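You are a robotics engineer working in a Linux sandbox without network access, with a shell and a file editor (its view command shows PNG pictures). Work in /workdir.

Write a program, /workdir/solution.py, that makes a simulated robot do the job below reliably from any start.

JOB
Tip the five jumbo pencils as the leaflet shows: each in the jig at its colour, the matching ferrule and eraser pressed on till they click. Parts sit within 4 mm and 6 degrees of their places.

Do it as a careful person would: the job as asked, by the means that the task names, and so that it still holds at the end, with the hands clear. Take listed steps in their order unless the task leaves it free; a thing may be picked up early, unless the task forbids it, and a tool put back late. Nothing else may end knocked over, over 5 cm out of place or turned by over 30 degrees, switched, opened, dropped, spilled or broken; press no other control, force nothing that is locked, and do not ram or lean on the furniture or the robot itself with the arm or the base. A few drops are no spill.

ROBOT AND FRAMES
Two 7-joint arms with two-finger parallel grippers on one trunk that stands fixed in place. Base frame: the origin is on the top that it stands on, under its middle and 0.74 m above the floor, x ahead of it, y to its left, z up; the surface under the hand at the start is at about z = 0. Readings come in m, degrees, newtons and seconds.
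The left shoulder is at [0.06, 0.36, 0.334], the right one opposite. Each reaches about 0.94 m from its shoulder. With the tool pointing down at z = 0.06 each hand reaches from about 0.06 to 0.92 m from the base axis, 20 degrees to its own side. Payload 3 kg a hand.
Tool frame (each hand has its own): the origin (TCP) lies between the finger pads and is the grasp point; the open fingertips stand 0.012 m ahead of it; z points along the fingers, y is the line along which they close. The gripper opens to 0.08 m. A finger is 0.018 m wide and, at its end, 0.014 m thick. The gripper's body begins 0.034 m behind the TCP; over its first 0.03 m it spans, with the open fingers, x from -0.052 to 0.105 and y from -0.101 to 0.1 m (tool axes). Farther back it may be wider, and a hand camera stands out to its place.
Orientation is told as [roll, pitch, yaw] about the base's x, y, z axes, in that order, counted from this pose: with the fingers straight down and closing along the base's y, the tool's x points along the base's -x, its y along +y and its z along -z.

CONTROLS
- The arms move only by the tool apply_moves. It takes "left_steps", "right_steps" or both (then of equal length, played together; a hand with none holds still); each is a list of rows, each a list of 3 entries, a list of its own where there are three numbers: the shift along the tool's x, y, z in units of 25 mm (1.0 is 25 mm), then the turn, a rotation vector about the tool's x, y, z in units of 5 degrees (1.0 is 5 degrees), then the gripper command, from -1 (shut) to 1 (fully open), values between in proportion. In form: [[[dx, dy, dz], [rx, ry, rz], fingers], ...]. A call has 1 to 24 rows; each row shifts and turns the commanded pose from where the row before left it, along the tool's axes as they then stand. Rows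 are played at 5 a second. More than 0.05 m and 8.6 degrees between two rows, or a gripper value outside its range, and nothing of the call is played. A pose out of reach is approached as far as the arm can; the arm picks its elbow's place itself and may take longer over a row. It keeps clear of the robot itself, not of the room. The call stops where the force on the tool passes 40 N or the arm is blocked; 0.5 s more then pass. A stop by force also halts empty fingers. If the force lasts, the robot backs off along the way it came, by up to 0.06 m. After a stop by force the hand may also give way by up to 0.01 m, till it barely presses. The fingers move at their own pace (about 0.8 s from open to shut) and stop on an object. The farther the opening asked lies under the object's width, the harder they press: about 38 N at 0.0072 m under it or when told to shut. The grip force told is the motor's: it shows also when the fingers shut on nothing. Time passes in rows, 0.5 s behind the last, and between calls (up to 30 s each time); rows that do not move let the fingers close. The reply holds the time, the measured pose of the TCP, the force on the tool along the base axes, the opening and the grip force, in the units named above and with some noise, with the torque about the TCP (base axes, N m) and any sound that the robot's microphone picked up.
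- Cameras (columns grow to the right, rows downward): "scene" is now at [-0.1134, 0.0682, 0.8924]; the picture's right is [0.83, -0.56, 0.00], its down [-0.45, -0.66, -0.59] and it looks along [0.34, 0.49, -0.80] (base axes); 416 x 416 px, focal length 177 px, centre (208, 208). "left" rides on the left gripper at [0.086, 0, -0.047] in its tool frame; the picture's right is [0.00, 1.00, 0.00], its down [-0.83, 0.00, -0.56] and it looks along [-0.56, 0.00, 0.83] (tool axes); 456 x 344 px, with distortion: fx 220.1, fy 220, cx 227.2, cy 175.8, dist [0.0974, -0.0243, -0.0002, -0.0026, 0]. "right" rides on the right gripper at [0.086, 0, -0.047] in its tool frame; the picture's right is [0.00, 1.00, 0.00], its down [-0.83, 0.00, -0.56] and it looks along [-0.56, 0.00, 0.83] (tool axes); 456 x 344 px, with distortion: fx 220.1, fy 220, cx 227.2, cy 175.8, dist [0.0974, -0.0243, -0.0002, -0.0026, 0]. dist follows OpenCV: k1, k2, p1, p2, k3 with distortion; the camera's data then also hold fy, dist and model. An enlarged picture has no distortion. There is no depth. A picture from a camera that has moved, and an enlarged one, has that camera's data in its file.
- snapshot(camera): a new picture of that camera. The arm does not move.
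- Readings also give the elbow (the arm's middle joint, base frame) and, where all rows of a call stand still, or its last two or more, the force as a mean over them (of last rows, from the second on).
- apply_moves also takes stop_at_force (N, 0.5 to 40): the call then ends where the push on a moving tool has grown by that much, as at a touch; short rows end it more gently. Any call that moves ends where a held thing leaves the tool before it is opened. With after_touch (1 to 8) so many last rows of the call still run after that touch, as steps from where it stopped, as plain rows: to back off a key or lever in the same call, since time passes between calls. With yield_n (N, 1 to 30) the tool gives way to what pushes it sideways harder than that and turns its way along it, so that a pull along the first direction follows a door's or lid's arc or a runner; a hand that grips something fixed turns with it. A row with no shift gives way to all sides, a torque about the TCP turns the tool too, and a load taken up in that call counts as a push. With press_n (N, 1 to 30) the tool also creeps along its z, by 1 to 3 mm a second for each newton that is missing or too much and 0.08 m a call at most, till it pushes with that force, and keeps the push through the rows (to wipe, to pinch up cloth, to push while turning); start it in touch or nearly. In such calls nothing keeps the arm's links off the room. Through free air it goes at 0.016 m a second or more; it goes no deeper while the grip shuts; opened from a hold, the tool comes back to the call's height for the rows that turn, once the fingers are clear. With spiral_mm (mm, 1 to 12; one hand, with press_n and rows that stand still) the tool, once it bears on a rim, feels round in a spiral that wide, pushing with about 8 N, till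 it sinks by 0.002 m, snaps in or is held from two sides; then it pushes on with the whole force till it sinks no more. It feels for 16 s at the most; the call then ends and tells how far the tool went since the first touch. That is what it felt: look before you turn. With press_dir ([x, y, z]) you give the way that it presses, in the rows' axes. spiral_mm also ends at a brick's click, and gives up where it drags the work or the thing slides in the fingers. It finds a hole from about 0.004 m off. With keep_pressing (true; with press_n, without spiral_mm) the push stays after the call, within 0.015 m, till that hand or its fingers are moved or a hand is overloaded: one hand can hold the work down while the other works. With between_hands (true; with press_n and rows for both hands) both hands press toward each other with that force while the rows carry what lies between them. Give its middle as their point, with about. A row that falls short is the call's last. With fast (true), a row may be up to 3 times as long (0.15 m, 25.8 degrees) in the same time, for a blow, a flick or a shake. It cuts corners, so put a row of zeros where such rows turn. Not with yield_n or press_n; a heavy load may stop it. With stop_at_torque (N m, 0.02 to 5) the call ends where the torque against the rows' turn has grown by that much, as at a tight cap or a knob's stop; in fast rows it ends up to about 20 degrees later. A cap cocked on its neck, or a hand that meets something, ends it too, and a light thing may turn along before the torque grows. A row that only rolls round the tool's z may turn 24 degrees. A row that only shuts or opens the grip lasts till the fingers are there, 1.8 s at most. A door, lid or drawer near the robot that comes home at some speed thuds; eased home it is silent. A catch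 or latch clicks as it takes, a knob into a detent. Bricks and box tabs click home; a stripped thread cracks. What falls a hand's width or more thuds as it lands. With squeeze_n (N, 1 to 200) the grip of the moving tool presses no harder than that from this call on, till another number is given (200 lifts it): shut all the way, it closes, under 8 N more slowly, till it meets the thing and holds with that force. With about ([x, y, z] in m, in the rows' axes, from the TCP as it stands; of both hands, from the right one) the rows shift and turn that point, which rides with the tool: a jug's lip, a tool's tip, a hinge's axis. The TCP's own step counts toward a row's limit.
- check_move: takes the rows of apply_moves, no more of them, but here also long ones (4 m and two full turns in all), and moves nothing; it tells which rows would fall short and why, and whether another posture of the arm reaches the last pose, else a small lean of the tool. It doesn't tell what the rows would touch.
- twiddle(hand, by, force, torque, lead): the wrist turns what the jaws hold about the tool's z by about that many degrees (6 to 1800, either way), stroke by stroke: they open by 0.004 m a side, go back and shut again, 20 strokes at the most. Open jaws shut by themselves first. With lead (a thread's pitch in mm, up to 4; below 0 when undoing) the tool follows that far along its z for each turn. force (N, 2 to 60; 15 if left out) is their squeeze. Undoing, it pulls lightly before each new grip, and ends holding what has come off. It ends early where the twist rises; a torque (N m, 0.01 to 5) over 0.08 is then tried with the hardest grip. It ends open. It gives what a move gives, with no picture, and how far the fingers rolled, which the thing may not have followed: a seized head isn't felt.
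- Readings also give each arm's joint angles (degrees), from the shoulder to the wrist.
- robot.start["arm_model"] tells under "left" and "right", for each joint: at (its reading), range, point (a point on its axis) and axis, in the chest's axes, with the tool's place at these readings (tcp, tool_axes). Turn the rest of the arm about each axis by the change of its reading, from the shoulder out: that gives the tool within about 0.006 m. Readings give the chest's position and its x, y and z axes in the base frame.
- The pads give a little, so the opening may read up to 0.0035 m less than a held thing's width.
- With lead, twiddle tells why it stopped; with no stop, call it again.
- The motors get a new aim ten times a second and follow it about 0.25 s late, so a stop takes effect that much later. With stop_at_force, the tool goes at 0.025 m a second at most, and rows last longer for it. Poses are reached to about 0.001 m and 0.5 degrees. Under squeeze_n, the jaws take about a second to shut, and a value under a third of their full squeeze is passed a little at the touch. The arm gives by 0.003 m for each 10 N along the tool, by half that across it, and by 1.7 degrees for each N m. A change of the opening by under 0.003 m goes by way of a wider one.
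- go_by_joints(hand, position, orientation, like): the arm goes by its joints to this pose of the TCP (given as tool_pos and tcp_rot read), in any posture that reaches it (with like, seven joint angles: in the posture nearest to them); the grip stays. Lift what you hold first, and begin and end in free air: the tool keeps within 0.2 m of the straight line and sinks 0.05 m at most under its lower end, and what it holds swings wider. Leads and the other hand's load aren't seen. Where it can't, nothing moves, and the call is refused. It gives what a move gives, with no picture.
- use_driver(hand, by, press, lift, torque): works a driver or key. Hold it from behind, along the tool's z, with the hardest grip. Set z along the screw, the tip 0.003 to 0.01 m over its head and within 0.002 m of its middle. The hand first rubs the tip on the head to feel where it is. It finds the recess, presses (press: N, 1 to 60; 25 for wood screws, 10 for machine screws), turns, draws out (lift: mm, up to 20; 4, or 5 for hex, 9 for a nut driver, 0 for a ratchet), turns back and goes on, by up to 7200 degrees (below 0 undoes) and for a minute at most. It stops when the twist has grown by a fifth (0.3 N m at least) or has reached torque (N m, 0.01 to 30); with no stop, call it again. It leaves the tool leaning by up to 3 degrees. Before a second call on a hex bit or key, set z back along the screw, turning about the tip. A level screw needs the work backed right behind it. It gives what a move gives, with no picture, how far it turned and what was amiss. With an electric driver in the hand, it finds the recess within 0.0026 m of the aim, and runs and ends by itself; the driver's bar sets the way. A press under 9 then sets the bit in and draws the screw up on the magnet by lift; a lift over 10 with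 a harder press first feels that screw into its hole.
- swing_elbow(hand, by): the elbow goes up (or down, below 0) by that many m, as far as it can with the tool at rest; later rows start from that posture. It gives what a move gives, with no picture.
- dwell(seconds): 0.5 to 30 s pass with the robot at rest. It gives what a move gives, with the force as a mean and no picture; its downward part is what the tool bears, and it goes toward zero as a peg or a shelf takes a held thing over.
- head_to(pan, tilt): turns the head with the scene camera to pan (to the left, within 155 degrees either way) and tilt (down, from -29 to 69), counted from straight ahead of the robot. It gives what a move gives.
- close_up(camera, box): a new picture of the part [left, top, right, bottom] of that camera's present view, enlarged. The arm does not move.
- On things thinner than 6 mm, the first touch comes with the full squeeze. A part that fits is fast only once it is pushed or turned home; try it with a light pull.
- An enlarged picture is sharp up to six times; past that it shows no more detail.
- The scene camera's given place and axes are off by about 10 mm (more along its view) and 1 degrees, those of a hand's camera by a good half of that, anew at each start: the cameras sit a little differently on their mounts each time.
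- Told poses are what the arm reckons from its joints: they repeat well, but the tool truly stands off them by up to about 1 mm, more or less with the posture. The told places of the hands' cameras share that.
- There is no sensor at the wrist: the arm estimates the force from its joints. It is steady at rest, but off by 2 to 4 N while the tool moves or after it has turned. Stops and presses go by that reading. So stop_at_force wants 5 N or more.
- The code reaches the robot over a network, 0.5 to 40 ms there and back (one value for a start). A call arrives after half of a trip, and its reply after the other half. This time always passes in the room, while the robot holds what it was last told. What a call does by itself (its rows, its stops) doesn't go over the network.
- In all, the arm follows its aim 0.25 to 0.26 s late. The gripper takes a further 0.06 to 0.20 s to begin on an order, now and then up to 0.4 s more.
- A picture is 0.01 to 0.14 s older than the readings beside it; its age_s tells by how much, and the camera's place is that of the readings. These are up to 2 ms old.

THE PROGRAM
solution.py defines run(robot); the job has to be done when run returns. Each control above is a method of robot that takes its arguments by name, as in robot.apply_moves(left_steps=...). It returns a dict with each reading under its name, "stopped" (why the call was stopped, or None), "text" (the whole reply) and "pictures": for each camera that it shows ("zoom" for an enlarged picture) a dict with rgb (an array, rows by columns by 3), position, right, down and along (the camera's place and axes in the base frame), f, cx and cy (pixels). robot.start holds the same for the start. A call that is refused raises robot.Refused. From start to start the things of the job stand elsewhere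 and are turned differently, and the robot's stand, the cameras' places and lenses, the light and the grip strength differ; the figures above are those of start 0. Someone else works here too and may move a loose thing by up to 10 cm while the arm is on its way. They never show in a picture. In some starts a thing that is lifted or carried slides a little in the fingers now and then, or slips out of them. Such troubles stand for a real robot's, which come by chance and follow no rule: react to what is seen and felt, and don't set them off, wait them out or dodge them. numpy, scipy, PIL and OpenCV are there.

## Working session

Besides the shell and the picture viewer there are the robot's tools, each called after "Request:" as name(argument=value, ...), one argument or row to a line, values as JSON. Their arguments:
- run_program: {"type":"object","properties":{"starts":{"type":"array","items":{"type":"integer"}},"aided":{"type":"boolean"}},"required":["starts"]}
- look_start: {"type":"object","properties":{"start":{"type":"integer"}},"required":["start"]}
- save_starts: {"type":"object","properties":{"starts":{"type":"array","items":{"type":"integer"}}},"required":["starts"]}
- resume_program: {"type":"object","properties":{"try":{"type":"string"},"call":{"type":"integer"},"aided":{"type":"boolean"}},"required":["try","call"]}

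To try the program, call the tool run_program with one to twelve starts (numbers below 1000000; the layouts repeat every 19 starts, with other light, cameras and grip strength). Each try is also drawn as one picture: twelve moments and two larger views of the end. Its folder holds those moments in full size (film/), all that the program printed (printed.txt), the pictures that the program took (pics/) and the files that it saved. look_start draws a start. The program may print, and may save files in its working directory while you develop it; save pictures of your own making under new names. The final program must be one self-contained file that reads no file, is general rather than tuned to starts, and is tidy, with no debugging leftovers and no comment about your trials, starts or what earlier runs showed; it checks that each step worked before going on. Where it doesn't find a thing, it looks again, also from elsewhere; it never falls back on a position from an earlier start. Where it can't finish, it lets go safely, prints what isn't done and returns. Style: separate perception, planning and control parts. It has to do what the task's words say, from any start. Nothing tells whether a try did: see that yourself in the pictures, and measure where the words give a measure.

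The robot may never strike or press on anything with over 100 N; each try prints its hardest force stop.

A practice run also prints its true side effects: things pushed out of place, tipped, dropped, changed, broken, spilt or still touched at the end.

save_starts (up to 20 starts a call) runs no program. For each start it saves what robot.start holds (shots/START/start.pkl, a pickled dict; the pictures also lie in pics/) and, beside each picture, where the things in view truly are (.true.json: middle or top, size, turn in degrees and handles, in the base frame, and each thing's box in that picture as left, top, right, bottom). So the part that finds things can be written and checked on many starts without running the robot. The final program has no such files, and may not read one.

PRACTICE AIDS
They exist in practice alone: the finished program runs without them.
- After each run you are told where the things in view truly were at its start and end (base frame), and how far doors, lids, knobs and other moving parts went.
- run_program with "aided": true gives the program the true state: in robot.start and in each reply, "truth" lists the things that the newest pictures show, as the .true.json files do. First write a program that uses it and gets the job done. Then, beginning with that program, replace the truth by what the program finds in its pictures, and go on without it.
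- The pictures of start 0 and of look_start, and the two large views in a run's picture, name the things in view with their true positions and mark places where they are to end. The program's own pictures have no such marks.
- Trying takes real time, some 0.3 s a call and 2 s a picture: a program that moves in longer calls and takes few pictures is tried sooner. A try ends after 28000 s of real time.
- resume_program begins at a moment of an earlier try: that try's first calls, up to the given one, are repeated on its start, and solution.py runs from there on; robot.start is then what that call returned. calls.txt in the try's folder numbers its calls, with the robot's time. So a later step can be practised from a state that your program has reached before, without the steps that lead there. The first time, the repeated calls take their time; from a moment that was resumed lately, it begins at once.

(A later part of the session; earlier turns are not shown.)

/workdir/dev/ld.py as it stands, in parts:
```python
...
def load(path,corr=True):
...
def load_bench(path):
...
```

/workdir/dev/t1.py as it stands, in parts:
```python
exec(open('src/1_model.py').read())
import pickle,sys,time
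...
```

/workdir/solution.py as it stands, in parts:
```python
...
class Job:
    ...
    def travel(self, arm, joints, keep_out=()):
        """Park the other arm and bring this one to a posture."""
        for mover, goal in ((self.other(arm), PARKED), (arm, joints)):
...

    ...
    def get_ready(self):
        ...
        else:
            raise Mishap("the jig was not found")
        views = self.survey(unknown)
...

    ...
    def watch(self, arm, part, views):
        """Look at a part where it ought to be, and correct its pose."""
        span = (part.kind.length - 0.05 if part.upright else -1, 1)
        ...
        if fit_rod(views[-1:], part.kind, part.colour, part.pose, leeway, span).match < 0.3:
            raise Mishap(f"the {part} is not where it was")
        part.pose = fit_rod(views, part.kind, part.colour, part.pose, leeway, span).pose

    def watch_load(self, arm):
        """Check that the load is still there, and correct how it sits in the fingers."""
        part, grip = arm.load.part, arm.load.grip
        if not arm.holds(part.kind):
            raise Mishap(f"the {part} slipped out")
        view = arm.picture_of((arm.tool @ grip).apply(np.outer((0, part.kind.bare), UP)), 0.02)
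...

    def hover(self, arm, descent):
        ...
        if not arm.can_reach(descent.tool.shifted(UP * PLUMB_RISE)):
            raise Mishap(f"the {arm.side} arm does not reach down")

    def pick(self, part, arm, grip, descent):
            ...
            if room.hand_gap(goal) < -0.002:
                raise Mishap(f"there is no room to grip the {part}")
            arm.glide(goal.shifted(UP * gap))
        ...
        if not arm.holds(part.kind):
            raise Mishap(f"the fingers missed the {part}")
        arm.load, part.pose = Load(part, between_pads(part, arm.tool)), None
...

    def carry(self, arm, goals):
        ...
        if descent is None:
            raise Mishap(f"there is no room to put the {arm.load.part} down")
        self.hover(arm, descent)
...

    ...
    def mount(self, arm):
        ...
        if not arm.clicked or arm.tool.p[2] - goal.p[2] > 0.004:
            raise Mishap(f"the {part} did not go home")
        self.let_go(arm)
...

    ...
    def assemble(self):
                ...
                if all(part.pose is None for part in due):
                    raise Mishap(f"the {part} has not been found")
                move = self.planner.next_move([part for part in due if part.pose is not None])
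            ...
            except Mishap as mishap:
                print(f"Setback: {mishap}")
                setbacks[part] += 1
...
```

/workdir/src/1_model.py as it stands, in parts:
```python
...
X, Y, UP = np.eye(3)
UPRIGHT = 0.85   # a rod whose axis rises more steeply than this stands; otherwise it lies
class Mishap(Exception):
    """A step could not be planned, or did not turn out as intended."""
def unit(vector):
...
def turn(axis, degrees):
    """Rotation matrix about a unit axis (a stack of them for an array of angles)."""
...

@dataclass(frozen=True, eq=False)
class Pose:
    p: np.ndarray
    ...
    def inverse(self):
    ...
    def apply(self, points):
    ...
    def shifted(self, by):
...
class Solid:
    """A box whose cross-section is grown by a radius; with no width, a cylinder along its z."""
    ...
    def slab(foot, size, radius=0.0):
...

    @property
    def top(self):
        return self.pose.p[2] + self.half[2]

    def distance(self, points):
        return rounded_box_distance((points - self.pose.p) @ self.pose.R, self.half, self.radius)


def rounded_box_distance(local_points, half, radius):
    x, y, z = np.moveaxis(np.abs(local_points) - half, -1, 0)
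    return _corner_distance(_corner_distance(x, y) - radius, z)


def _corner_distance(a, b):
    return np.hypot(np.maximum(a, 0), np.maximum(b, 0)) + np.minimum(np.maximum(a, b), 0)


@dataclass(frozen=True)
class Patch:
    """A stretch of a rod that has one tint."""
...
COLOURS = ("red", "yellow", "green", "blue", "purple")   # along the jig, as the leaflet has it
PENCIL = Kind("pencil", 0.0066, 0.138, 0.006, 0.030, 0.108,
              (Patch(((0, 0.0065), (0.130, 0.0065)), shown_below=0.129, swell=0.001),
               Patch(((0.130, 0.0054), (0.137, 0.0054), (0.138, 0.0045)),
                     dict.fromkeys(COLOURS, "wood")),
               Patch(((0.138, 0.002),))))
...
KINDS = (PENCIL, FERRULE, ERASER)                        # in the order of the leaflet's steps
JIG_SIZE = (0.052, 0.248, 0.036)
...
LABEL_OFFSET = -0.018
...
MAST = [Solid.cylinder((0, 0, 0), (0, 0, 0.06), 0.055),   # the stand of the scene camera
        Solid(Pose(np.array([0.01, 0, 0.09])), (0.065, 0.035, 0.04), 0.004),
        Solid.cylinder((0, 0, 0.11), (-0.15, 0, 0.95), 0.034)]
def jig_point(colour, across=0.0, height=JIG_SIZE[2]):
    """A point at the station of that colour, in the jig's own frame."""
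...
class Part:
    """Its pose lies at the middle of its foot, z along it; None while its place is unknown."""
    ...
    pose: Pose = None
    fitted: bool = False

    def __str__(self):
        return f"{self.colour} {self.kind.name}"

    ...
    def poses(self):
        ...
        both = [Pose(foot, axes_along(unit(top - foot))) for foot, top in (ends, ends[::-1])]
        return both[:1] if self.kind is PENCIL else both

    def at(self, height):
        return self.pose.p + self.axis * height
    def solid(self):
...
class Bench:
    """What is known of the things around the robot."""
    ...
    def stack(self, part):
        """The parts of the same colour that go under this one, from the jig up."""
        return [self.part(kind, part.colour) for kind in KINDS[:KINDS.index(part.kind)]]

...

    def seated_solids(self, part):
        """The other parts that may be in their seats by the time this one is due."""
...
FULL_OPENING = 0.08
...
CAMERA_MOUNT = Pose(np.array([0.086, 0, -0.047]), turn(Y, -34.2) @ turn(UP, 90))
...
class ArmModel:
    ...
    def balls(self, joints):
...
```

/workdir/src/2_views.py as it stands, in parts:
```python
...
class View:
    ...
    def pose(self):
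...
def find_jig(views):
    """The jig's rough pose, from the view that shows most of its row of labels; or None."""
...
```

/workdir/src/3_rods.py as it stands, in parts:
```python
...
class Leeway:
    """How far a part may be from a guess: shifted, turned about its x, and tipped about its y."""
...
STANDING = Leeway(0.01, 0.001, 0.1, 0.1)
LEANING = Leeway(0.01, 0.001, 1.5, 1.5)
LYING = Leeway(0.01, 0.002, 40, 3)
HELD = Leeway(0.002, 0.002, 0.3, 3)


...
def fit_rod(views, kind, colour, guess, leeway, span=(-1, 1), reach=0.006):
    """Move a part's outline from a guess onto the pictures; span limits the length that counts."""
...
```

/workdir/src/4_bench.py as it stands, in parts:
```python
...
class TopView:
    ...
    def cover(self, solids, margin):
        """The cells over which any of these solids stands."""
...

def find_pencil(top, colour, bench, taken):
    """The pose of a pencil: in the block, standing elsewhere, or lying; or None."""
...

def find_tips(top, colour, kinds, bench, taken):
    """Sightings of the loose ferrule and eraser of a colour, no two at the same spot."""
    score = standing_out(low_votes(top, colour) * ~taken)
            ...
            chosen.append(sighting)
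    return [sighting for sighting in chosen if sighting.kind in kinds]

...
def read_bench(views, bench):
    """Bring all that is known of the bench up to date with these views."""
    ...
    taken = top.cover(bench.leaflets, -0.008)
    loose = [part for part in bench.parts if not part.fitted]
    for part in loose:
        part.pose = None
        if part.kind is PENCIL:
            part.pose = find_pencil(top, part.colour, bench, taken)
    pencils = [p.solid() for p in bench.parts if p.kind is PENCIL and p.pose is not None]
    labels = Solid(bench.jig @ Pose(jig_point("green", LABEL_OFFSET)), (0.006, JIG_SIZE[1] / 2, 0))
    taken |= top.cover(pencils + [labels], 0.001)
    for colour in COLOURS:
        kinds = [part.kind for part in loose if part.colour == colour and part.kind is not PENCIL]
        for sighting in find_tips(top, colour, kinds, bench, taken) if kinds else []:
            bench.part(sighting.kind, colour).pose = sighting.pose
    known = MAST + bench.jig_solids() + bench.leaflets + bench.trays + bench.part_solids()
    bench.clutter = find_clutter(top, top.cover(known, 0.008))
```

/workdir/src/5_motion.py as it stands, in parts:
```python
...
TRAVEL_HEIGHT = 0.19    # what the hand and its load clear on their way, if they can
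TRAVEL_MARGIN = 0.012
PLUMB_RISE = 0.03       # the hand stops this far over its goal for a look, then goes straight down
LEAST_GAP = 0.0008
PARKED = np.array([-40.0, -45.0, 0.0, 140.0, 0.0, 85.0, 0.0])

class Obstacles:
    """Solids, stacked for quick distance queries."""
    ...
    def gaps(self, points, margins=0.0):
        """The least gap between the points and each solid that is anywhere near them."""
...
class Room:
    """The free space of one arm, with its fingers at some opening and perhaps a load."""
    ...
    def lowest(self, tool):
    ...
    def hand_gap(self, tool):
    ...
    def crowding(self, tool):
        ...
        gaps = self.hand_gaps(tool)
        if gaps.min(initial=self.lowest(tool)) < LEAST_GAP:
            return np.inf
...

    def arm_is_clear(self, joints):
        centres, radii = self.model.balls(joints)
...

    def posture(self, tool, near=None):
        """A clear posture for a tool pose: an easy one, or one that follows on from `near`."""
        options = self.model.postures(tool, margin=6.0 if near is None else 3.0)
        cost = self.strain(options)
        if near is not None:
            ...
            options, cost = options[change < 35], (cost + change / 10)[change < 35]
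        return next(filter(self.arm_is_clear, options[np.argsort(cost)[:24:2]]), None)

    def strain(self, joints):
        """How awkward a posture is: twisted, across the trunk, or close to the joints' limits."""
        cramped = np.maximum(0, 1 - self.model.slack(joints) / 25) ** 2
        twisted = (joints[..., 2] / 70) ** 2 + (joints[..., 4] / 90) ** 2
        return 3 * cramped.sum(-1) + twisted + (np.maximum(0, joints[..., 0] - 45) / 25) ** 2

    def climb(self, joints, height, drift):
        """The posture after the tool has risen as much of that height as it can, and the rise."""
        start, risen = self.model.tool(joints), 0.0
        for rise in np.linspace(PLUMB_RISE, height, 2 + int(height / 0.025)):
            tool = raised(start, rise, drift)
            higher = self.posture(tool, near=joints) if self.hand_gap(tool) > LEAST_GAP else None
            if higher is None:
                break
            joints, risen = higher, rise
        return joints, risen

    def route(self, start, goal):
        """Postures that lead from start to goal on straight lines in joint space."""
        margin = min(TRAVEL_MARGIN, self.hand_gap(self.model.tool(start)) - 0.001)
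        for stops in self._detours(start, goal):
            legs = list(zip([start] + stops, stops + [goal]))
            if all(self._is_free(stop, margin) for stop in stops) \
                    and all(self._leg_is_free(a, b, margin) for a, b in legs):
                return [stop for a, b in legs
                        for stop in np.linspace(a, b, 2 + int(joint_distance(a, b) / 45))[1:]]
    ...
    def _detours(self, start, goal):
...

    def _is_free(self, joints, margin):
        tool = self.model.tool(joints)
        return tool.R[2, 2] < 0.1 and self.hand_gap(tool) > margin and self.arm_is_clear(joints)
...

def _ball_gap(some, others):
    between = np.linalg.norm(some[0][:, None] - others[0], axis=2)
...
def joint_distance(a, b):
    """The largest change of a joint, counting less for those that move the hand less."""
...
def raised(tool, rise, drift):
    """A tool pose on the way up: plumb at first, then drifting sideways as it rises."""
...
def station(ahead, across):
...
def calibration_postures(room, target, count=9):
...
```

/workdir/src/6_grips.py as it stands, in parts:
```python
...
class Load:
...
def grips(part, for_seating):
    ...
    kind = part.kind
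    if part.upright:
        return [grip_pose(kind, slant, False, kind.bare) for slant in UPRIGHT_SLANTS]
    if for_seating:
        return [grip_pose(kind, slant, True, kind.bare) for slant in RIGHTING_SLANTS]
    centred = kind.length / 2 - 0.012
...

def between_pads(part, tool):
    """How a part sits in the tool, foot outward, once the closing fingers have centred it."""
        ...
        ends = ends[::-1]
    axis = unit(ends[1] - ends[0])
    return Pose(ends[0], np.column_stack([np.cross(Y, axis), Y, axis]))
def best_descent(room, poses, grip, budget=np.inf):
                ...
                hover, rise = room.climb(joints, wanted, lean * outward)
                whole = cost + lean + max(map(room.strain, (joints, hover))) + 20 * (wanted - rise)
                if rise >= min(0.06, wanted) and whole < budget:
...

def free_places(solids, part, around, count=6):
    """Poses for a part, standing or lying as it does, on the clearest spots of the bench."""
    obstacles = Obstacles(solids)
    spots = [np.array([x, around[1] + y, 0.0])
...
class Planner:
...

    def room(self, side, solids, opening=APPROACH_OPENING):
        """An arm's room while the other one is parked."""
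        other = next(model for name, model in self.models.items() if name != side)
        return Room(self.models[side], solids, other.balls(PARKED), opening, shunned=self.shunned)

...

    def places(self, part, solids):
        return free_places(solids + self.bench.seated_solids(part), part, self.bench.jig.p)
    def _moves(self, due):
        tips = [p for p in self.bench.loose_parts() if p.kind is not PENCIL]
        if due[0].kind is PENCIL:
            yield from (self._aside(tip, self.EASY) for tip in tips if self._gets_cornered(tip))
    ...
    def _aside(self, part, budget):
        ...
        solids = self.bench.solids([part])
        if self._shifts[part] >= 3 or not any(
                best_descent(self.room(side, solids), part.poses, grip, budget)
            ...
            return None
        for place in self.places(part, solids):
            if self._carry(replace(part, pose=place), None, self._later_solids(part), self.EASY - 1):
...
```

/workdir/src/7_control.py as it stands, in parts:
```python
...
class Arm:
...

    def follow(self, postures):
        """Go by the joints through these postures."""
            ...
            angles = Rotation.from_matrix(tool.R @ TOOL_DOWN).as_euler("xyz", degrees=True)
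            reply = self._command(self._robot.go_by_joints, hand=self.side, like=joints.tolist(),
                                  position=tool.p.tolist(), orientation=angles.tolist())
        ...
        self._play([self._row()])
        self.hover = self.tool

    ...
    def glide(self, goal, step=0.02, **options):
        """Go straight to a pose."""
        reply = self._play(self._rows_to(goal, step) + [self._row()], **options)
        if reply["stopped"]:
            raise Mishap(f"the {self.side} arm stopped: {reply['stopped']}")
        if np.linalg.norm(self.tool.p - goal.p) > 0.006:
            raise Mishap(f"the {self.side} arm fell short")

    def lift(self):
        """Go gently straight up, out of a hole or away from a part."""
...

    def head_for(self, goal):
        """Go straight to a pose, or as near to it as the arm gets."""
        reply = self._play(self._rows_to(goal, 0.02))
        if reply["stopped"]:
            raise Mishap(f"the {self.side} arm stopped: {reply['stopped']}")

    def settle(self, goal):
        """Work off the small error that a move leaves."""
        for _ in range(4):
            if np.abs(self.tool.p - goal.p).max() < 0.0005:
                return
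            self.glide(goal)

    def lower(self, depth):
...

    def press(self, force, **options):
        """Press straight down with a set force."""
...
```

```bash
cd /workdir && cp -r src /tmp/src_016 && python - <<'EOF'
def sub(path, old, new):
    s = open(path).read(); assert s.count(old) == 1, (path, old, s.count(old)); open(path, 'w').write(s.replace(old, new))
def between(path, a, b, new):
    s = open(path).read(); i = s.index(a); j = s.index(b, i) if b else len(s); open(path, 'w').write(s[:i] + new + s[j:])

m = 'src/1_model.py'
sub(m, '''    fitted: bool = False

''', '''    fitted: bool = False
    sense: int = 0   # a tip's ends look alike, yet one alone clicks: its foot (1), its top (-1)

''')
sub(m, '''    @property
    def middle(self):
        return self.at(self.kind.length / 2)
''', '''    @property
    def inverted(self):
        return self.upright and self.sense < 0

    @property
    def stacked(self):
        return self.upright and self.pose.p[2] > PENCIL.bare

    @property
    def span(self):
        """The stretch of its length to go by in pictures."""
        if self.stacked:
            return self.kind.entry, 1
        return (self.kind.length - 0.05 if self.upright else -1), 1

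    @property
    def middle(self):
        return self.at(self.kind.length / 2)
''')
sub(m, '''        return both[:1] if self.kind is PENCIL else both

''', '''        if self.kind is PENCIL or self.sense:
            return [both[int(self.sense < 0)]]
        return both

    def note(self, pose):
        """Take a new pose. What is known of its ends holds if it is still about where it was."""
        now = replace(self, pose=pose)
        stayed = pose and self.pose and np.linalg.norm(now.middle - self.middle) < 0.03
        self.sense *= round(now.axis @ self.axis) if stayed else 0
        self.pose = pose

''')

r = 'src/3_rods.py'
sub(r, '''HELD = Leeway(0.002, 0.002, 0.3, 3)
''', '''SEATED = Leeway(0.003, 0.002, 0.3, 0.3)
HELD = Leeway(0.0015, 0.003, 0.3, 3)
''')

b = 'src/4_bench.py'
sub(b, '''def find_pencil(top,''', '''def find_in_seat(views, bench, part):
    """The pose of a part if the views show it in its seat, with nothing on it; or None."""
    seated = replace(part, pose=bench.seat(part))
    seen = fit_rod(views, part.kind, part.colour, seated.pose, SEATED, seated.span)
    near = np.linalg.norm(seen.middle - seated.middle) < 0.004
    return seen.pose if near and seen.match > 0.5 else None


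def find_pencil(top,''')
between(b, '    loose = [part for part in bench.parts if not part.fitted]', '    known = MAST', '''    loose = [part for part in bench.parts if not part.fitted]
    seated = {part: find_in_seat(views, bench, part) for part in bench.ready_parts()}
    for part in loose:
        if part.kind is PENCIL:
            part.note(seated[part] or find_pencil(top, part.colour, bench, taken))
    pencils = [p.solid() for p in bench.parts if p.kind is PENCIL and p.pose is not None]
    labels = Solid(bench.jig @ Pose(jig_point("green", LABEL_OFFSET)), (0.006, JIG_SIZE[1] / 2, 0))
    taken |= top.cover(pencils + [labels], 0.001)
    for colour in COLOURS:
        tips = [part for part in loose if part.colour == colour and part.kind is not PENCIL]
        found = find_tips(top, colour, bench, taken) if tips else {}
        for tip in tips:
            tip.note(found.get(tip.kind) or seated.get(tip))
''')
sub(b, '''def find_tips(top, colour, kinds, bench, taken):
    """Sightings of the loose ferrule and eraser of a colour, no two at the same spot."""''', '''def find_tips(top, colour, bench, taken):
    """The poses of the loose ferrule and eraser of a colour, by kind; no two at the same spot."""''')
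sub(b, '''    return [sighting for sighting in chosen if sighting.kind in kinds]''', '''    return {sighting.kind: sighting.pose for sighting in chosen}''')
sub(m, '''    def seated_solids(self, part):''', '''    def ready_parts(self):
        """The parts that are still to be fitted and have all that goes under them in place."""
        return [part for part in self.parts
                if not part.fitted and all(under.fitted for under in self.stack(part))]

    def seated_solids(self, part):''')

o = 'src/5_motion.py'
sub(o, '''TRAVEL_MARGIN = 0.012
''', '')
sub(o, '''LEAST_GAP = 0.0008
''', '''# Gaps from hand and limb to things, from hand and wrist to the own arm, and to the other arm.
LEAST_GAPS = np.array([0.0008, 0.012, 0.015, 0.02, 0.02])
TRAVEL_GAPS = np.array([0.012, 0.02, 0.015, 0.02, 0.045])
''')
sub(o, 'if gaps.min(initial=self.lowest(tool)) < LEAST_GAP:', 'if gaps.min(initial=self.lowest(tool)) < LEAST_GAPS[0]:')
between(o, '    def arm_is_clear(self, joints):', '    def posture(', '''    def gaps(self, joints):
        """The gaps that a posture leaves, in the order of LEAST_GAPS."""
        centres, radii = self.model.balls(joints)
        tool, trunk, wrist = self.model.tool(joints), self.model.TRUNK, self.model.WRIST
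        hand = tool.apply(self._points[::2]), self._margins[::2]
        limb = centres[trunk.stop:], radii[trunk.stop:]
        return np.array([
            self.hand_gap(tool),
            self._obstacles.gaps(*limb).min(initial=(limb[0][:, 2] - limb[1]).min()),
            _ball_gap(hand, (centres[:wrist.start], radii[:wrist.start])),
            _ball_gap((centres[wrist], radii[wrist]), (centres[trunk], radii[trunk])),
            min(_ball_gap(hand, self._other_arm), _ball_gap(limb, self._other_arm))])

    def is_clear(self, joints, wanted=LEAST_GAPS):
        return (self.gaps(joints) > wanted).all()

''')
sub(o, 'filter(self.arm_is_clear,', 'filter(self.is_clear,')
between(o, '    def strain(self, joints):', '    def climb(', '''    def strain(self, joints):
        """How awkward a posture is: twisted, stretched, across the trunk, or near its limits."""
        cramped = np.maximum(0, 1 - self.model.slack(joints) / 25) ** 2
        twisted = (joints[..., 2] / 70) ** 2 + (joints[..., 4] / 90) ** 2
        far = np.maximum(0, joints[..., 0] - 45) ** 2 + np.maximum(0, 100 - joints[..., 3]) ** 2
        return 3 * cramped.sum(-1) + twisted + far / 25 ** 2

    def unease(self, joints):
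        """The strain of a posture, and a cost for coming near the other arm."""
        return self.strain(joints) + 100 * max(0, TRAVEL_GAPS[-1] - self.gaps(joints)[-1])

    def lookouts(self, tool, joints):
        """Poses left and right of a tool pose, from which the camera sees what is under it."""
        across = tool.R[:, 1]
        back = 0.03 * max(0, unit(tool.R @ CAMERA_MOUNT.p)[2]) * np.cross(across, UP)
        for share in (1, 0.6, 0.3) if self.lowest(tool) > 0.1 else ():
            tools = [tool.shifted(share * (back + across * aside))
                     for aside in np.linspace(-0.025, 0.025, 5)]
            if all(self.hand_gap(each) > 0.005 and self.posture(each, joints) is not None
                   for each in tools):
                return tools[::4]
        return [tool]

''')
sub(o, '''            tool = raised(start, rise, drift)
            higher = self.posture(tool, near=joints) if self.hand_gap(tool) > LEAST_GAP else None
''', '''            higher = self.posture(raised(start, rise, drift), near=joints)
''')
sub(o, '''        options = self.model.postures(tool, margin=6.0 if near is None else 3.0)
''', '''        if self.hand_gap(tool) < LEAST_GAPS[0]:
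            return None
        options = self.model.postures(tool, margin=6.0 if near is None else 3.0)
''')
between(o, '        margin = min(TRAVEL_MARGIN', '                return [stop for a, b', '''        ends = [(joints, self.gaps(joints) - 0.001) for joints in (start, goal)]

        def is_free(joints):
            wanted = [gaps + 0.0005 * joint_distance(joints, end) for end, gaps in ends]
            return self.model.tool(joints).R[2, 2] < 0.1 \\
                and self.is_clear(joints, np.min([TRAVEL_GAPS, *wanted], axis=0))

        for stops in self._detours(start, goal):
            legs = list(zip([start] + stops, stops + [goal]))
            if all(map(is_free, itertools.chain(stops, *(_samples(a, b) for a, b in legs)))):
''')
between(o, '''
    def _is_free(self''', 'def _ball_gap', '''

def _samples(start, goal):
    """Postures between two others, spread out at first and then filling in."""
    samples = np.linspace(start, goal, 3 + int(joint_distance(start, goal) / 1.5))[1:-1]
    return itertools.chain(*(samples[first::4] for first in (3, 1, 2, 0)))


''')

g = 'src/6_grips.py'
sub(g, '''    if part.upright:
        return [grip_pose(kind, slant, False, kind.bare) for slant in UPRIGHT_SLANTS]
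    if for_seating:
''', '''    if part.upright and not part.inverted:
        return [grip_pose(kind, slant, False, kind.bare) for slant in UPRIGHT_SLANTS]
    if for_seating or part.inverted:
''')
sub(g, 'max(map(room.strain, (joints, hover)))', 'max(map(room.unease, (joints, hover)))')
between(g, 'def free_places(', '    obstacles = Obstacles(solids)', '''def free_places(solids, kind, lying, around, count=6):
    """Poses for a part, standing or lying, on the clearest spots of the bench."""
''')
s = open(g).read(); i = s.index('def free_places('); j = s.index('@dataclass\nclass Move')
s = s[:i] + s[i:j].replace('part.kind', 'kind').replace('if part.upright:', 'if not lying:') + s[j:]; open(g, 'w').write(s)
between(g, '    def places(self, part, solids):', '        tips = [p for p', '''    def places(self, part, lying):
        solids = self.bench.solids([part]) + self.bench.seated_solids(part)
        return free_places(solids, part.kind, lying, self.bench.jig.p)

    def _moves(self, due):
        yield from (self._aside(part, np.inf) for part in due if part.inverted)
        due = [part for part in due if not part.inverted]
''')
sub(g, '        if due[0].kind is PENCIL:', '        if any(part.kind is PENCIL for part in due):')
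sub(g, 'self._shifts[part] >= 3', 'self._shifts[part] >= 5')
between(g, '        for place in self.places(part, solids):', None, '''        places = self.places(part, part.inverted or not part.upright)
        later = self._later_solids(part)
        for ease in (self.EASY - 1, 2 * self.EASY) if np.isinf(budget) else (self.EASY - 1,):
            for place in places:
                move = self._carry(replace(part, pose=place), None, later, ease) \\
                    and self._carry(part, place, solids, budget)
                if move:
                    return move
        return None
''')

c = 'src/7_control.py'
between(c, '    def lift(self):', '    def press(', '''    def head_for(self, goal):
        """Go straight to a pose, or as near to it as the arm gets."""
        self._go(self._rows_to(goal, 0.02))

    def lift(self):
        """Go gently straight up, out of a hole or away from a part."""
        self._play(self._rows_to(self.tool.shifted(UP * PLUMB_RISE), 0.005), stop_at_force=20)

    def lower(self, depth):
        """Go down slowly until something is touched, by that depth at most."""
        self._play(self._rows_to(self.tool.shifted(-UP * depth), 0.0015), stop_at_force=7)

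''')
sub(c, '''        reply = self._play(self._rows_to(goal, step) + [self._row()], **options)
        if reply["stopped"]:
            raise Mishap(f"the {self.side} arm stopped: {reply['stopped']}")
''', '''        self._go(self._rows_to(goal, step), **options)
''')
sub(c, '''    def follow(self, postures):''', '''    def _check(self, reply):
        if reply["stopped"]:
            raise Mishap(f"the {self.side} arm stopped: {reply['stopped']}")

    def _go(self, rows, **options):
        self._check(self._play(rows + [self._row()], **options))

    def follow(self, postures):''')
between(c, '            reply = self._command(self._robot.go_by_joints', '        self.hover = self.tool', '''            self._check(self._command(self._robot.go_by_joints, hand=self.side,
                                      position=tool.p.tolist(), orientation=angles.tolist(),
                                      like=joints.tolist()))
        self._go([])
''')
EOF
cat > src/8_job.py <<'EOF'


# ======================================================================================
# The job
# ======================================================================================

TRIES = 6                            # setbacks after which a part is given up
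NUDGES = (0, 0, 0.0015, -0.0015)     # of the aim at a seat, from one attempt to the next
DEPTH_TOLERANCE = 0.0045             # a part that stops farther from its seat has missed it


class Job:
    def __init__(self, robot):
        readings = dict(robot.start)
        self.arms = [Arm(robot, side, readings) for side in ("left", "right")]
        self.bench = Bench([Part(kind, colour) for kind in KINDS for colour in COLOURS])
        self.jigs = {}   # the jig's pose as each calibrated arm reckons it
        self.planner = Planner(self.bench, {arm.side: arm.model for arm in self.arms})

    # --- Getting about

    def other(self, arm):
        return next(a for a in self.arms if a is not arm)

    def nearer_arm(self, across):
        return self.arms[int(across < 0)]

    def travel(self, arm, joints, keep_out=()):
        """Park the other arm and bring this one to a posture."""
        for mover, goal in ((self.other(arm), PARKED), (arm, joints)):
            if mover is arm or joint_distance(mover.joints, goal) > 12:
                still = self.other(mover)
                room = Room(mover.model, self.bench.solids() + list(keep_out),
                            still.model.balls(still.joints), mover.opening, mover.load)
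                mover.follow(room.route(mover.joints, goal))

    def visit(self, arm, postures, keep_out=()):
        """Yields at each of these postures that the arm gets to."""
        for joints in postures:
            try:
                self.travel(arm, joints, keep_out)
            except Mishap as mishap:
                print(f"Leaving out a viewpoint: {mishap}")
            else:
                yield

    def withdraw(self, arm):
        """Open a hand that holds nothing, and raise it to where it came down from."""
        if arm.load is None or not arm.holds(arm.load.part.kind):
            arm.load = None
            arm.set_fingers(APPROACH_OPENING)
        if arm.hover is not None and arm.hover.p[2] - arm.tool.p[2] > 0.02:
            arm.lift()
            arm.head_for(arm.hover)

    # --- Getting to know the bench

    def look_down(self, ahead, across, keep_out=(), arm=None):
        """A view of the bench around a point, in a list; an empty one if it is out of reach."""
        arm = arm or self.nearer_arm(across)
        arm.set_fingers(FULL_OPENING)
        room = self.planner.room(arm.side, self.bench.solids() + list(keep_out), FULL_OPENING)
        joints = room.posture(station(ahead, across))
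        if joints is None:
            return []
        return [arm.panorama() for _ in self.visit(arm, [joints], keep_out)]

    def survey(self, keep_out=(), wider=0.0):
        stations = zip(itertools.cycle((0.25, 0.42)), np.arange(0.35 + wider, -0.5 - wider, -0.1))
        return [view for ahead, aside in stations
                for view in self.look_down(ahead, self.bench.jig.p[1] + aside, keep_out)]

    def get_ready(self):
        """Raise the hands, find the jig, calibrate the cameras and find everything else."""
        for arm in self.arms:
            arm.head_for(arm.tool.shifted(UP * (0.40 - arm.tool.p[2])))
            out = arm.tool.p - arm.model.shoulder
            bearing = np.clip(np.degrees(np.arctan2(out[1], out[0])), -30, 30)
            arm.head_for(Pose(arm.model.shoulder + turn(UP, bearing) @ (0.37, 0, 0.07), arm.tool.R))
        unknown = [Solid.slab(Pose(X), (3, 3, 0.28))]
        for ahead, across in itertools.product((0.3, 0.4), (0.15, -0.15, 0.45, -0.45, 0.3, 0, -0.3)):
            self.bench.jig = find_jig(self.look_down(ahead, across, unknown))
            if self.bench.jig:
                break
        else:
            raise Mishap("the jig was not found")
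        views = self.survey(unknown)
        for arm in self.arms[::-1]:
            own = [view for view in views if view.lens is arm.lens]
            self.calibrate(arm, own + self.look_down(0.3, arm.model.side * 0.1, unknown, arm))
        self.bench.jig = self.jigs[self.nearer_arm(self.bench.jig.p[1])]
        read_bench(views, self.bench)

    def calibrate(self, arm, views):
        jig = self.bench.jig
        unknown = [Solid.slab(Pose(X), (3, 3, 0.16)),
                   Solid.slab(Pose(X * (jig.p[0] + 0.6)), (1, 3, 0.27))]
        labels = jig.apply([jig_point(colour, LABEL_OFFSET) for colour in COLOURS])
        room = self.planner.room(arm.side, self.bench.solids() + unknown, FULL_OPENING)
        postures = calibration_postures(room, labels.mean(0))
        close_views = [arm.picture_of(labels, 0.04) for _ in self.visit(arm, postures, unknown)]
        self.travel(arm, PARKED, unknown)
        self.jigs[arm] = calibrate(arm.lens, views + close_views, views, jig)

    def inspect(self):
        """Look at the stacks in the jig, and strike off the parts that are not in their seats."""
        ahead, across = self.bench.jig.p[:2]
        arm = self.nearer_arm(across)
        views = [view for back, aside in ((0.05, 0.14), (-0.08, 0), (0.05, -0.14))
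                 for view in self.look_down(ahead - back, across + aside, arm=arm)]
        for colour in COLOURS if views else ():
            for part in (self.bench.part(kind, colour) for kind in reversed(KINDS)):
                if part.fitted and find_in_seat(views, self.bench, part):
                    break
                part.fitted = False

    # --- Keeping an eye on a part

    def watch(self, arm, part, views):
        """Look at a part where it ought to be, and correct its pose."""
        if part.fitted or part.stacked:
            leeway = SEATED
        else:
            leeway = LYING if not part.upright else LEANING if part.kind is PENCIL else STANDING
        views.append(arm.picture_of([part.at(max(0, part.span[0])), part.ends[1]], 0.025))
        if fit_rod(views[-1:], part.kind, part.colour, part.pose, leeway, part.span).match < 0.3:
            raise Mishap(f"the {part} is not where it was")
        part.pose = fit_rod(views, part.kind, part.colour, part.pose, leeway, part.span).pose

    def pinpoint(self, arm, part, views):
        """Watch a part under the hand from both sides, where there is room for that."""
        room = self.planner.room(arm.side, self.bench.solids(), arm.opening, arm.load)
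        for lookout in room.lookouts(arm.tool, arm.joints):
            arm.head_for(lookout)
            self.watch(arm, part, views)

    def watch_load(self, arm):
        """Check that the load is still there, and correct how it sits in the fingers."""
        part, grip = arm.load.part, arm.load.grip
        if not arm.holds(part.kind):
            raise Mishap(f"the {part} slipped out")
        view = arm.picture_of((arm.tool @ grip).apply(np.outer((0, part.kind.bare), UP)), 0.02)
        seen = fit_rod([view], part.kind, part.colour, view.tool @ grip, HELD, (-1, part.kind.bare))
        if seen.match > 0.5:
            arm.load.grip = between_pads(replace(part, pose=seen.pose), view.tool, grip)

    # --- Handling a part

    def hover(self, arm, descent):
        self.planner.shunned.append(descent.tool)
        self.travel(arm, descent.hover)
        if not arm.can_reach(descent.tool.shifted(UP * PLUMB_RISE)):
            raise Mishap(f"the {arm.side} arm does not reach down")

    def pick(self, arm, part, grip, descent):
        arm.set_fingers(APPROACH_OPENING)
        self.hover(arm, descent)
        room, views = self.planner.room(arm.side, self.bench.solids([part])), []
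        for look in (self.watch, self.pinpoint):
            look(arm, part, views)
            goal = tool_on(part.poses, grip, descent.tool)
            if room.hand_gap(goal) < -0.002:
                raise Mishap(f"there is no room to grip the {part}")
            arm.glide(goal.shifted(UP * PLUMB_RISE))
        arm.edge(goal.p - arm.tool.p)
        arm.set_fingers(0)
        if not arm.holds(part.kind):
            raise Mishap(f"the fingers missed the {part}")
        arm.load = Load(part, between_pads(part, arm.tool, grip))
        part.note(arm.load_pose)
        part.pose = None
        arm.lift()
        arm.head_for(arm.hover)
        self.watch_load(arm)
        self.planner.shunned.pop()

    def carry(self, arm, goals):
        """Bring the load over the best of these goals; gives the tool's pose for that goal."""
        room = self.planner.room(arm.side, self.bench.solids())
        descent = best_descent(room, goals, arm.load.grip)
        if descent is None:
            raise Mishap(f"there is no room to put the {arm.load.part} down")
        self.hover(arm, descent)
        return descent.tool

    def let_go(self, arm):
        part = arm.load.part
        part.pose, arm.load = arm.load_pose, None
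        arm.set_fingers(APPROACH_OPENING)
        arm.lift()
        self.watch(arm, part, [])
        arm.head_for(arm.hover)
        self.planner.shunned.pop()

    def line_up(self, arm, nudge):
        """Bring the foot of the load just over its hole or its mate."""
        part, kind = arm.load.part, arm.load.part.kind
        seat = Pose(self.jigs[arm].apply(jig_point(part.colour, height=kind.seat)))
        goal = self.carry(arm, [seat])
        above = UP * (kind.entry + PLUMB_RISE)
        arm.glide(goal.shifted(above))
        for mate in self.bench.stack(part)[-1:]:
            mate.pose = seat.shifted(UP * (mate.kind.seat - kind.seat))
            self.pinpoint(arm, mate, [])
            seat = Pose(mate.ends[1] - UP * kind.entry)
        self.watch_load(arm)
        goal = tool_on([seat], arm.load.grip, goal)
        arm.glide(goal.shifted(above))
        aim = seat.p + UP * (kind.entry + 0.005) + nudge * np.cross(goal.R[:, 1], UP)
        arm.edge(aim - arm.load_pose.p)
        return seat

    def mount(self, arm, nudge):
        """Put the load in its seat, and press a tip till it clicks.

        A tip that goes right home and stays silent is the wrong way up; it is left there, loose.
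        """
        part, seat = arm.load.part, self.line_up(arm, nudge)

        def check_depth():
            if not arm.holds(part.kind):
                raise Mishap(f"the {part} slipped out")
            if abs(arm.load_pose.p[2] - seat.p[2]) > DEPTH_TOLERANCE:
                raise Mishap(f"the {part} did not go home")

        arm.clicked = False
        arm.lower(arm.load_pose.p[2] - seat.p[2] + 0.001)
        for force in () if part.kind is PENCIL else (8, 12, 15):
            if not arm.clicked:
                check_depth()
                arm.press(force)
        if not arm.clicked:
            check_depth()
        part.fitted = arm.clicked or part.kind is PENCIL
        part.sense = 1 if part.fitted else -1
        self.let_go(arm)

    def set_down(self, arm, places):
        goal = self.carry(arm, [place.shifted(UP * 0.004) for place in places])
        place = goal @ arm.load.grip
        self.watch_load(arm)
        arm.glide(tool_on([place], arm.load.grip, goal).shifted(UP * PLUMB_RISE))
        rest = 0 if place.R[2, 2] > UPRIGHT else arm.load.part.kind.radius
        arm.lower(arm.load_pose.p[2] - rest + 0.001)
        self.let_go(arm)

    def persist(self, arm, step, variants):
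        """Try a step in each of its variants till it works, as long as the hand has its load."""
        for variant in variants[:-1]:
            try:
                return step(arm, variant)
            except Mishap as mishap:
                self.withdraw(arm)
                if arm.load is None:
                    raise
                print(f"Trying again: {mishap}")
        return step(arm, variants[-1])

    def empty_hands(self):
        for arm in self.arms:
            self.withdraw(arm)
        for arm in self.arms:
            if arm.load is not None:
                places = [place for lying in (False, True)
                          for place in self.planner.places(arm.load.part, lying)]
                self.persist(arm, self.set_down, [[place.shifted(UP * slack) for place in places]
                                                  for slack in (0, 0.005, 0.01)])

    # --- The steps of the leaflet

    def carry_out(self, move):
        arm = next(arm for arm in self.arms if arm.side == move.side)
        self.pick(arm, move.part, move.grip, move.descent)
        if move.place is None:
            self.persist(arm, self.mount, NUDGES)
        else:
            self.set_down(arm, [move.place])

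    def assemble(self, stale):
        """Fit all pencils, then all ferrules, then all erasers; after a setback, look afresh."""
        setbacks = Counter()
        while ready := [part for part in self.bench.ready_parts() if setbacks[part] < TRIES]:
            due = sorted((p for p in ready if p.kind is ready[0].kind), key=lambda p: setbacks[p])
            part = due[0]
            try:
                if stale:
                    self.empty_hands()
                    read_bench(self.survey(wider=0.1 * min(setbacks[part], 3)), self.bench)
                    stale = False
                found = [p for p in due if p.pose is not None]
                if not found:
                    raise Mishap(f"the {part} has not been found")
                move = self.planner.next_move(found)
                part = move.part
                self.carry_out(move)
            except Mishap as mishap:
                print(f"Setback: {mishap}")
                setbacks[part] += 1
                stale = True

    def undone(self):
        return [part for part in self.bench.parts if not part.fitted]

    def work(self):
        try:
            self.get_ready()
        except Mishap as mishap:
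            print(f"Starting over: {mishap}")
            self.get_ready()
        for stale in (False, True):
            if self.undone():
                self.assemble(stale)
                self.empty_hands()
                self.inspect()

    def stand_back(self):
        """Let go of anything that is still held, and park both arms."""
        self.empty_hands()
        self.travel(min(self.arms, key=lambda arm: joint_distance(arm.joints, PARKED)), PARKED)


def run(robot):
    job = Job(robot)
    for step in (job.work, job.stand_back):
        try:
            step()
        except Mishap as mishap:
            print(f"Cannot go on: {mishap}")
    if job.undone():
        print("Not fitted:", ", ".join(map(str, job.undone())))
    else:
        print("All five pencils stand in the jig with their ferrules and erasers clicked on.")
EOF
python - <<'EOF'
def sub(path, old, new):
    s = open(path).read(); assert s.count(old) == 1, (path, old, s.count(old)); open(path, 'w').write(s.replace(old, new))
def between(path, a, b, new):
    s = open(path).read(); i = s.index(a); j = s.index(b, i) if b else len(s); open(path, 'w').write(s[:i] + new + s[j:])
open('/workdir/dev/ed.py','w').write('''def sub(path, old, new):
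    s = open(path).read(); assert s.count(old) == 1, (path, old, s.count(old)); open(path, 'w').write(s.replace(old, new))
def between(path, a, b, new):
    s = open(path).read(); i = s.index(a); j = s.index(b, i) if b else len(s); open(path, 'w').write(s[:i] + new + s[j:])
import glob
M,V,R,B,O,G,C,J=sorted(glob.glob('/workdir/src/*.py'))
''')
c='/workdir/src/7_control.py'; g='/workdir/src/6_grips.py'
sub(c,'''    def lift(self):''','''    def edge(self, shift):
        """Shift slowly without turning; a touch on the way is a mishap."""
        self.glide(self.tool.shifted(shift), step=0.003, stop_at_force=9)

    def lift(self):''')
sub(c,'''    @property
    def joints(self):''','''    @property
    def load_pose(self):
        return self.tool @ self.load.grip

    @property
    def joints(self):''')
between(g,'def between_pads(','    axis = unit(ends[1] - ends[0])','''def between_pads(part, tool, planned):
    """How a part sits in the tool once the fingers have centred it, foot and top as planned."""
    ends = tool.inverse().apply(part.ends) * (1, 0, 1)
    if (ends[1] - ends[0]) @ planned.R[:, 2] < 0:
        ends = ends[::-1]
''')
sub(g,'def room(self, side, solids, opening=APPROACH_OPENING):','def room(self, side, solids, opening=APPROACH_OPENING, load=None):')
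sub(g,'opening, shunned=self.shunned)','opening, load, self.shunned)')
EOF
cat dev/t8.py dev/t7.py; ./mk.sh dev; python -V; ls runs/016*/bench*
```

```text
exec(open('dev/ld.py').read())
import os
st=pickle.load(open(glob.glob('shots/*/start.pkl')[0],'rb'))
M={s:ArmModel(st['arm_model'][s],st['chest position']) for s in('left','right')}
def yp(t):
    e=Rotation.from_matrix(t.R@TOOL_DOWN).as_euler('xyz',degrees=True); return '%d/%d'%(round(e[2]),round(e[1]))
for s in sys.argv[1:]:
    if s.isdigit():
        f='dev/bench%s.pkl'%s
        if not os.path.exists(f):
            V,b=load14(int(s)); t=time.time(); read_bench(V,b); print(s,round(time.time()-t),score(b,LAY[int(s)%19]))
            sol=lambda S:[(s.pose.p,s.pose.R,s.half,s.radius) for s in S]; pr=lambda p:p and (p.p,p.R)
            pickle.dump(dict(jig=pr(b.jig),parts=[(pr(p.pose),p.fitted) for p in b.parts],leaflets=sol(b.leaflets),trays=sol(b.trays),clutter=sol(b.clutter)),open(f,'wb'))
    else: f=s
    b=load_bench(f); P=Planner(b,M); out=[]; t0=time.time()
    while b.loose_parts():
        L=b.loose_parts(); due=[p for p in L if p.kind is L[0].kind]
        try: m=P.next_move(due)
        except Mishap as e: out.append('FAIL '+str(e)); m=None; p=due[0]
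        else:
            p=m.part; out.append('%s%s:%s %s %.1f%s'%(p.colour[0],p.kind.name[0],m.side[0].upper(),yp(m.descent.tool),m.cost,'' if m.place is None else '->ASIDE%s'%m.place.p[:2].round(2)))
        if m and m.place is not None: p.pose=m.place
        else: p.pose=b.seat(p); p.fitted=True
    print(s,'%ds'%(time.time()-t0),', '.join(out),flush=True)
exec(open('dev/ld.py').read())
ims=[]
for r in sys.argv[1:]:
    for i,v in enumerate(load('runs/'+r)):
        if v.d['tag']=='survey': continue
        k=KN[v.d['kind']]; g=Pose(*v.d['guess'])
        s=fit_rod([v],k,v.d['colour'],g,HELD if v.d['tag']=='held' else LEANING,v.d['span'])
        e,t=terr(v,k,s.pose)
        print(i,v.d['tag'],v.d['colour'],k.name,'%.2f'%s.match,e,'tilt %.1f'%angle_between(s.pose.R[:,2],UP),t['tilt'],'guess',terr(v,k,g)[0])
        ims.append(draw_fit(v,k,v.d['colour'],s.pose,v.d['span'],size=300,pad=0.006))
print(t)
show(ims,6,1,0.8)
Python 3.13.15
runs/016_start38/bench1.pkl
runs/016_start38/bench2.pkl
runs/016_start39/bench1.pkl
runs/016_start39/bench2.pkl
runs/016_start40/bench1.pkl
runs/016_start42/bench1.pkl
runs/016_start42/bench2.pkl
runs/016_start42/bench3.pkl
runs/016_start46/bench1.pkl
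runs/016_start51/bench1.pkl
runs/016_start51/bench2.pkl
runs/016_start51/bench3.pkl
runs/016_start51/bench4.pkl
```

```bash
cd /workdir && cat > dev/t11.py <<'EOF'
exec(open('dev/ld.py').read())
for r in sys.argv[1:]:
    V=load('runs/'+r); groups=[list(g) for k,g in itertools.groupby(V,key=lambda v:v.d['tag']=='survey') if k]
    for n,g in enumerate(groups):
        g=g[-9:]; b=load_bench('runs/%s/bench%d.pkl'%(r,n+1)); out=[]
        for p in b.parts:
            s=replace(p,pose=b.seat(p)); f=fit_rod(g,p.kind,p.colour,s.pose,SEATED,s.span)
            out.append('%s%s%s %d/%.1f'%(p.colour[0],p.kind.name[0],'*' if p.fitted else '',f.match*100,np.linalg.norm(f.middle-s.middle)*1000))
        print(r,n,'  '.join(out))
EOF
(python dev/t11.py 016_start38 016_start39 016_start42 016_start51 > /tmp/a.txt &  python dev/t8.py runs/016*/bench1.pkl; wait; cat /tmp/a.txt)
```

```text
Still running in the background as job /tmp/bash_jobs.1000/335f758ebe10 (pid 4403).
```

```bash
cat /tmp/bash_jobs.1000/335f758ebe10/stdout /tmp/a.txt; top -bn1 | head -12
```

```text
016_start38 0 rp 1/2.2  yp 0/4.2  gp 0/0.9  bp 0/0.0  pp 0/3.0  rf 0/0.0  yf 0/0.0  gf 0/0.0  bf 0/0.0  pf 0/0.0  re 0/0.0  ye 0/0.0  ge 5/6.5  be 0/0.0  pe 0/0.0
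016_start38 1 rp* 81/1.2  yp* 73/1.2  gp* 77/1.1  bp 0/0.0  pp 0/1.2  rf 4/5.2  yf 7/2.5  gf 2/5.4  bf 0/0.0  pf 0/0.0  re 0/0.0  ye 0/0.0  ge 0/0.0  be 0/0.0  pe 0/0.0
016_start39 0 rp 0/1.3  yp 0/4.4  gp 0/1.9  bp 0/0.0  pp 0/2.0  rf 0/0.0  yf 0/0.0  gf 0/0.0  bf 0/0.0  pf 0/2.8  re 0/0.0  ye 0/0.0  ge 0/0.0  be 0/0.0  pe 0/0.0
016_start39 1 rp* 30/1.3  yp* 43/0.9  gp* 49/1.1  bp* 58/1.9  pp* 58/0.7  rf 13/2.2  yf 38/7.5  gf 10/2.4  bf 11/3.3  pf 8/1.7  re 2/3.2  ye 3/2.9  ge 2/2.1  be 3/2.0  pe 2/2.3
016_start42 0 rp 0/0.0  yp 0/0.0  gp 0/0.0  bp 0/0.0  pp 0/0.0  rf 0/0.0  yf 0/0.0  gf 0/0.0  bf 0/0.0  pf 0/0.0  re 0/0.0  ye 0/0.0  ge 0/0.0  be 0/0.0  pe 0/0.0
016_start42 1 rp* 46/0.5  yp* 41/0.6  gp* 54/0.7  bp 0/0.3  pp 2/3.0  rf 3/4.8  yf 2/4.5  gf 2/5.4  bf 0/0.0  pf 1/1.3  re 0/0.0  ye 0/0.0  ge 0/0.0  be 0/0.0  pe 0/0.0
016_start42 2 rp* 46/0.8  yp* 42/0.9  gp* 54/0.8  bp 0/0.0  pp* 68/0.8  rf 2/4.7  yf 2/3.4  gf 2/5.3  bf 0/0.0  pf 5/5.3  re 0/1.4  ye 0/0.0  ge 0/0.0  be 0/0.0  pe 0/0.0
016_start51 0 rp 0/3.4  yp 0/3.0  gp 0/1.4  bp 0/0.5  pp 0/0.0  rf 0/0.0  yf 0/0.0  gf 0/0.0  bf 0/0.0  pf 0/0.0  re 10/8.7  ye 0/0.0  ge 0/0.0  be 0/0.0  pe 0/0.0
016_start51 1 rp* 28/1.3  yp 0/0.0  gp 0/0.0  bp 0/0.4  pp 0/2.7  rf 4/5.3  yf 0/0.0  gf 0/0.0  bf 0/0.0  pf 0/0.0  re 1/3.5  ye 0/0.0  ge 5/7.9  be 0/0.0  pe 0/0.0
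016_start51 2 rp* 28/1.2  yp 0/0.0  gp* 42/0.5  bp* 51/1.0  pp* 54/1.0  rf 1/3.3  yf 0/0.0  gf 0/3.4  bf 3/5.2  pf 2/4.4  re 1/4.0  ye 0/0.0  ge 0/0.0  be 0/0.0  pe 0/0.0
016_start51 3 rp* 27/1.0  yp* 41/1.4  gp* 44/0.7  bp* 51/1.0  pp* 54/1.0  rf 3/5.1  yf 2/5.9  gf 0/3.9  bf 4/5.2  pf 2/4.6  re 1/4.0  ye 0/0.0  ge 6/6.9  be 0/0.0  pe 0/0.0
top - 05:37:53 up  2:25,  0 users,  load average: 1.00, 0.95, 0.91
Tasks: 83 total, 2 running, 81 sleep, 0 d-sleep, 0 stopped, 0 zombie
%Cpu(s): 50.0 us,  2.5 sy,  0.0 ni, 47.5 id,  0.0 wa,  0.0 hi,  0.0 si,  0.0 st 
MiB Mem :   3984.7 total,   3627.0 free,    385.5 used,    192.4 buff/cache     
MiB Swap:      0.0 total,      0.0 free,      0.0 used.   3599.3 avail Mem 

  PID USER      PR  NI    VIRT    RES    SHR S  %CPU  %MEM     TIME+ COMMAND
 4408 agent     20   0  497504  97780  49932 R  99.1   2.4   9:41.24 python3.13
  444 root      20   0    5544   1072    956 S   5.0   0.0   0:02.97 memfd:sea+
    1 root      10 -10   65704  13672  10076 S   0.0   0.3   0:42.27 process_a+
    2 root      20   0       0      0      0 S   0.0   0.0   0:00.00 kthreadd
    3 root      20   0       0      0      0 S   0.0   0.0   0:00.00 pool_work+
```

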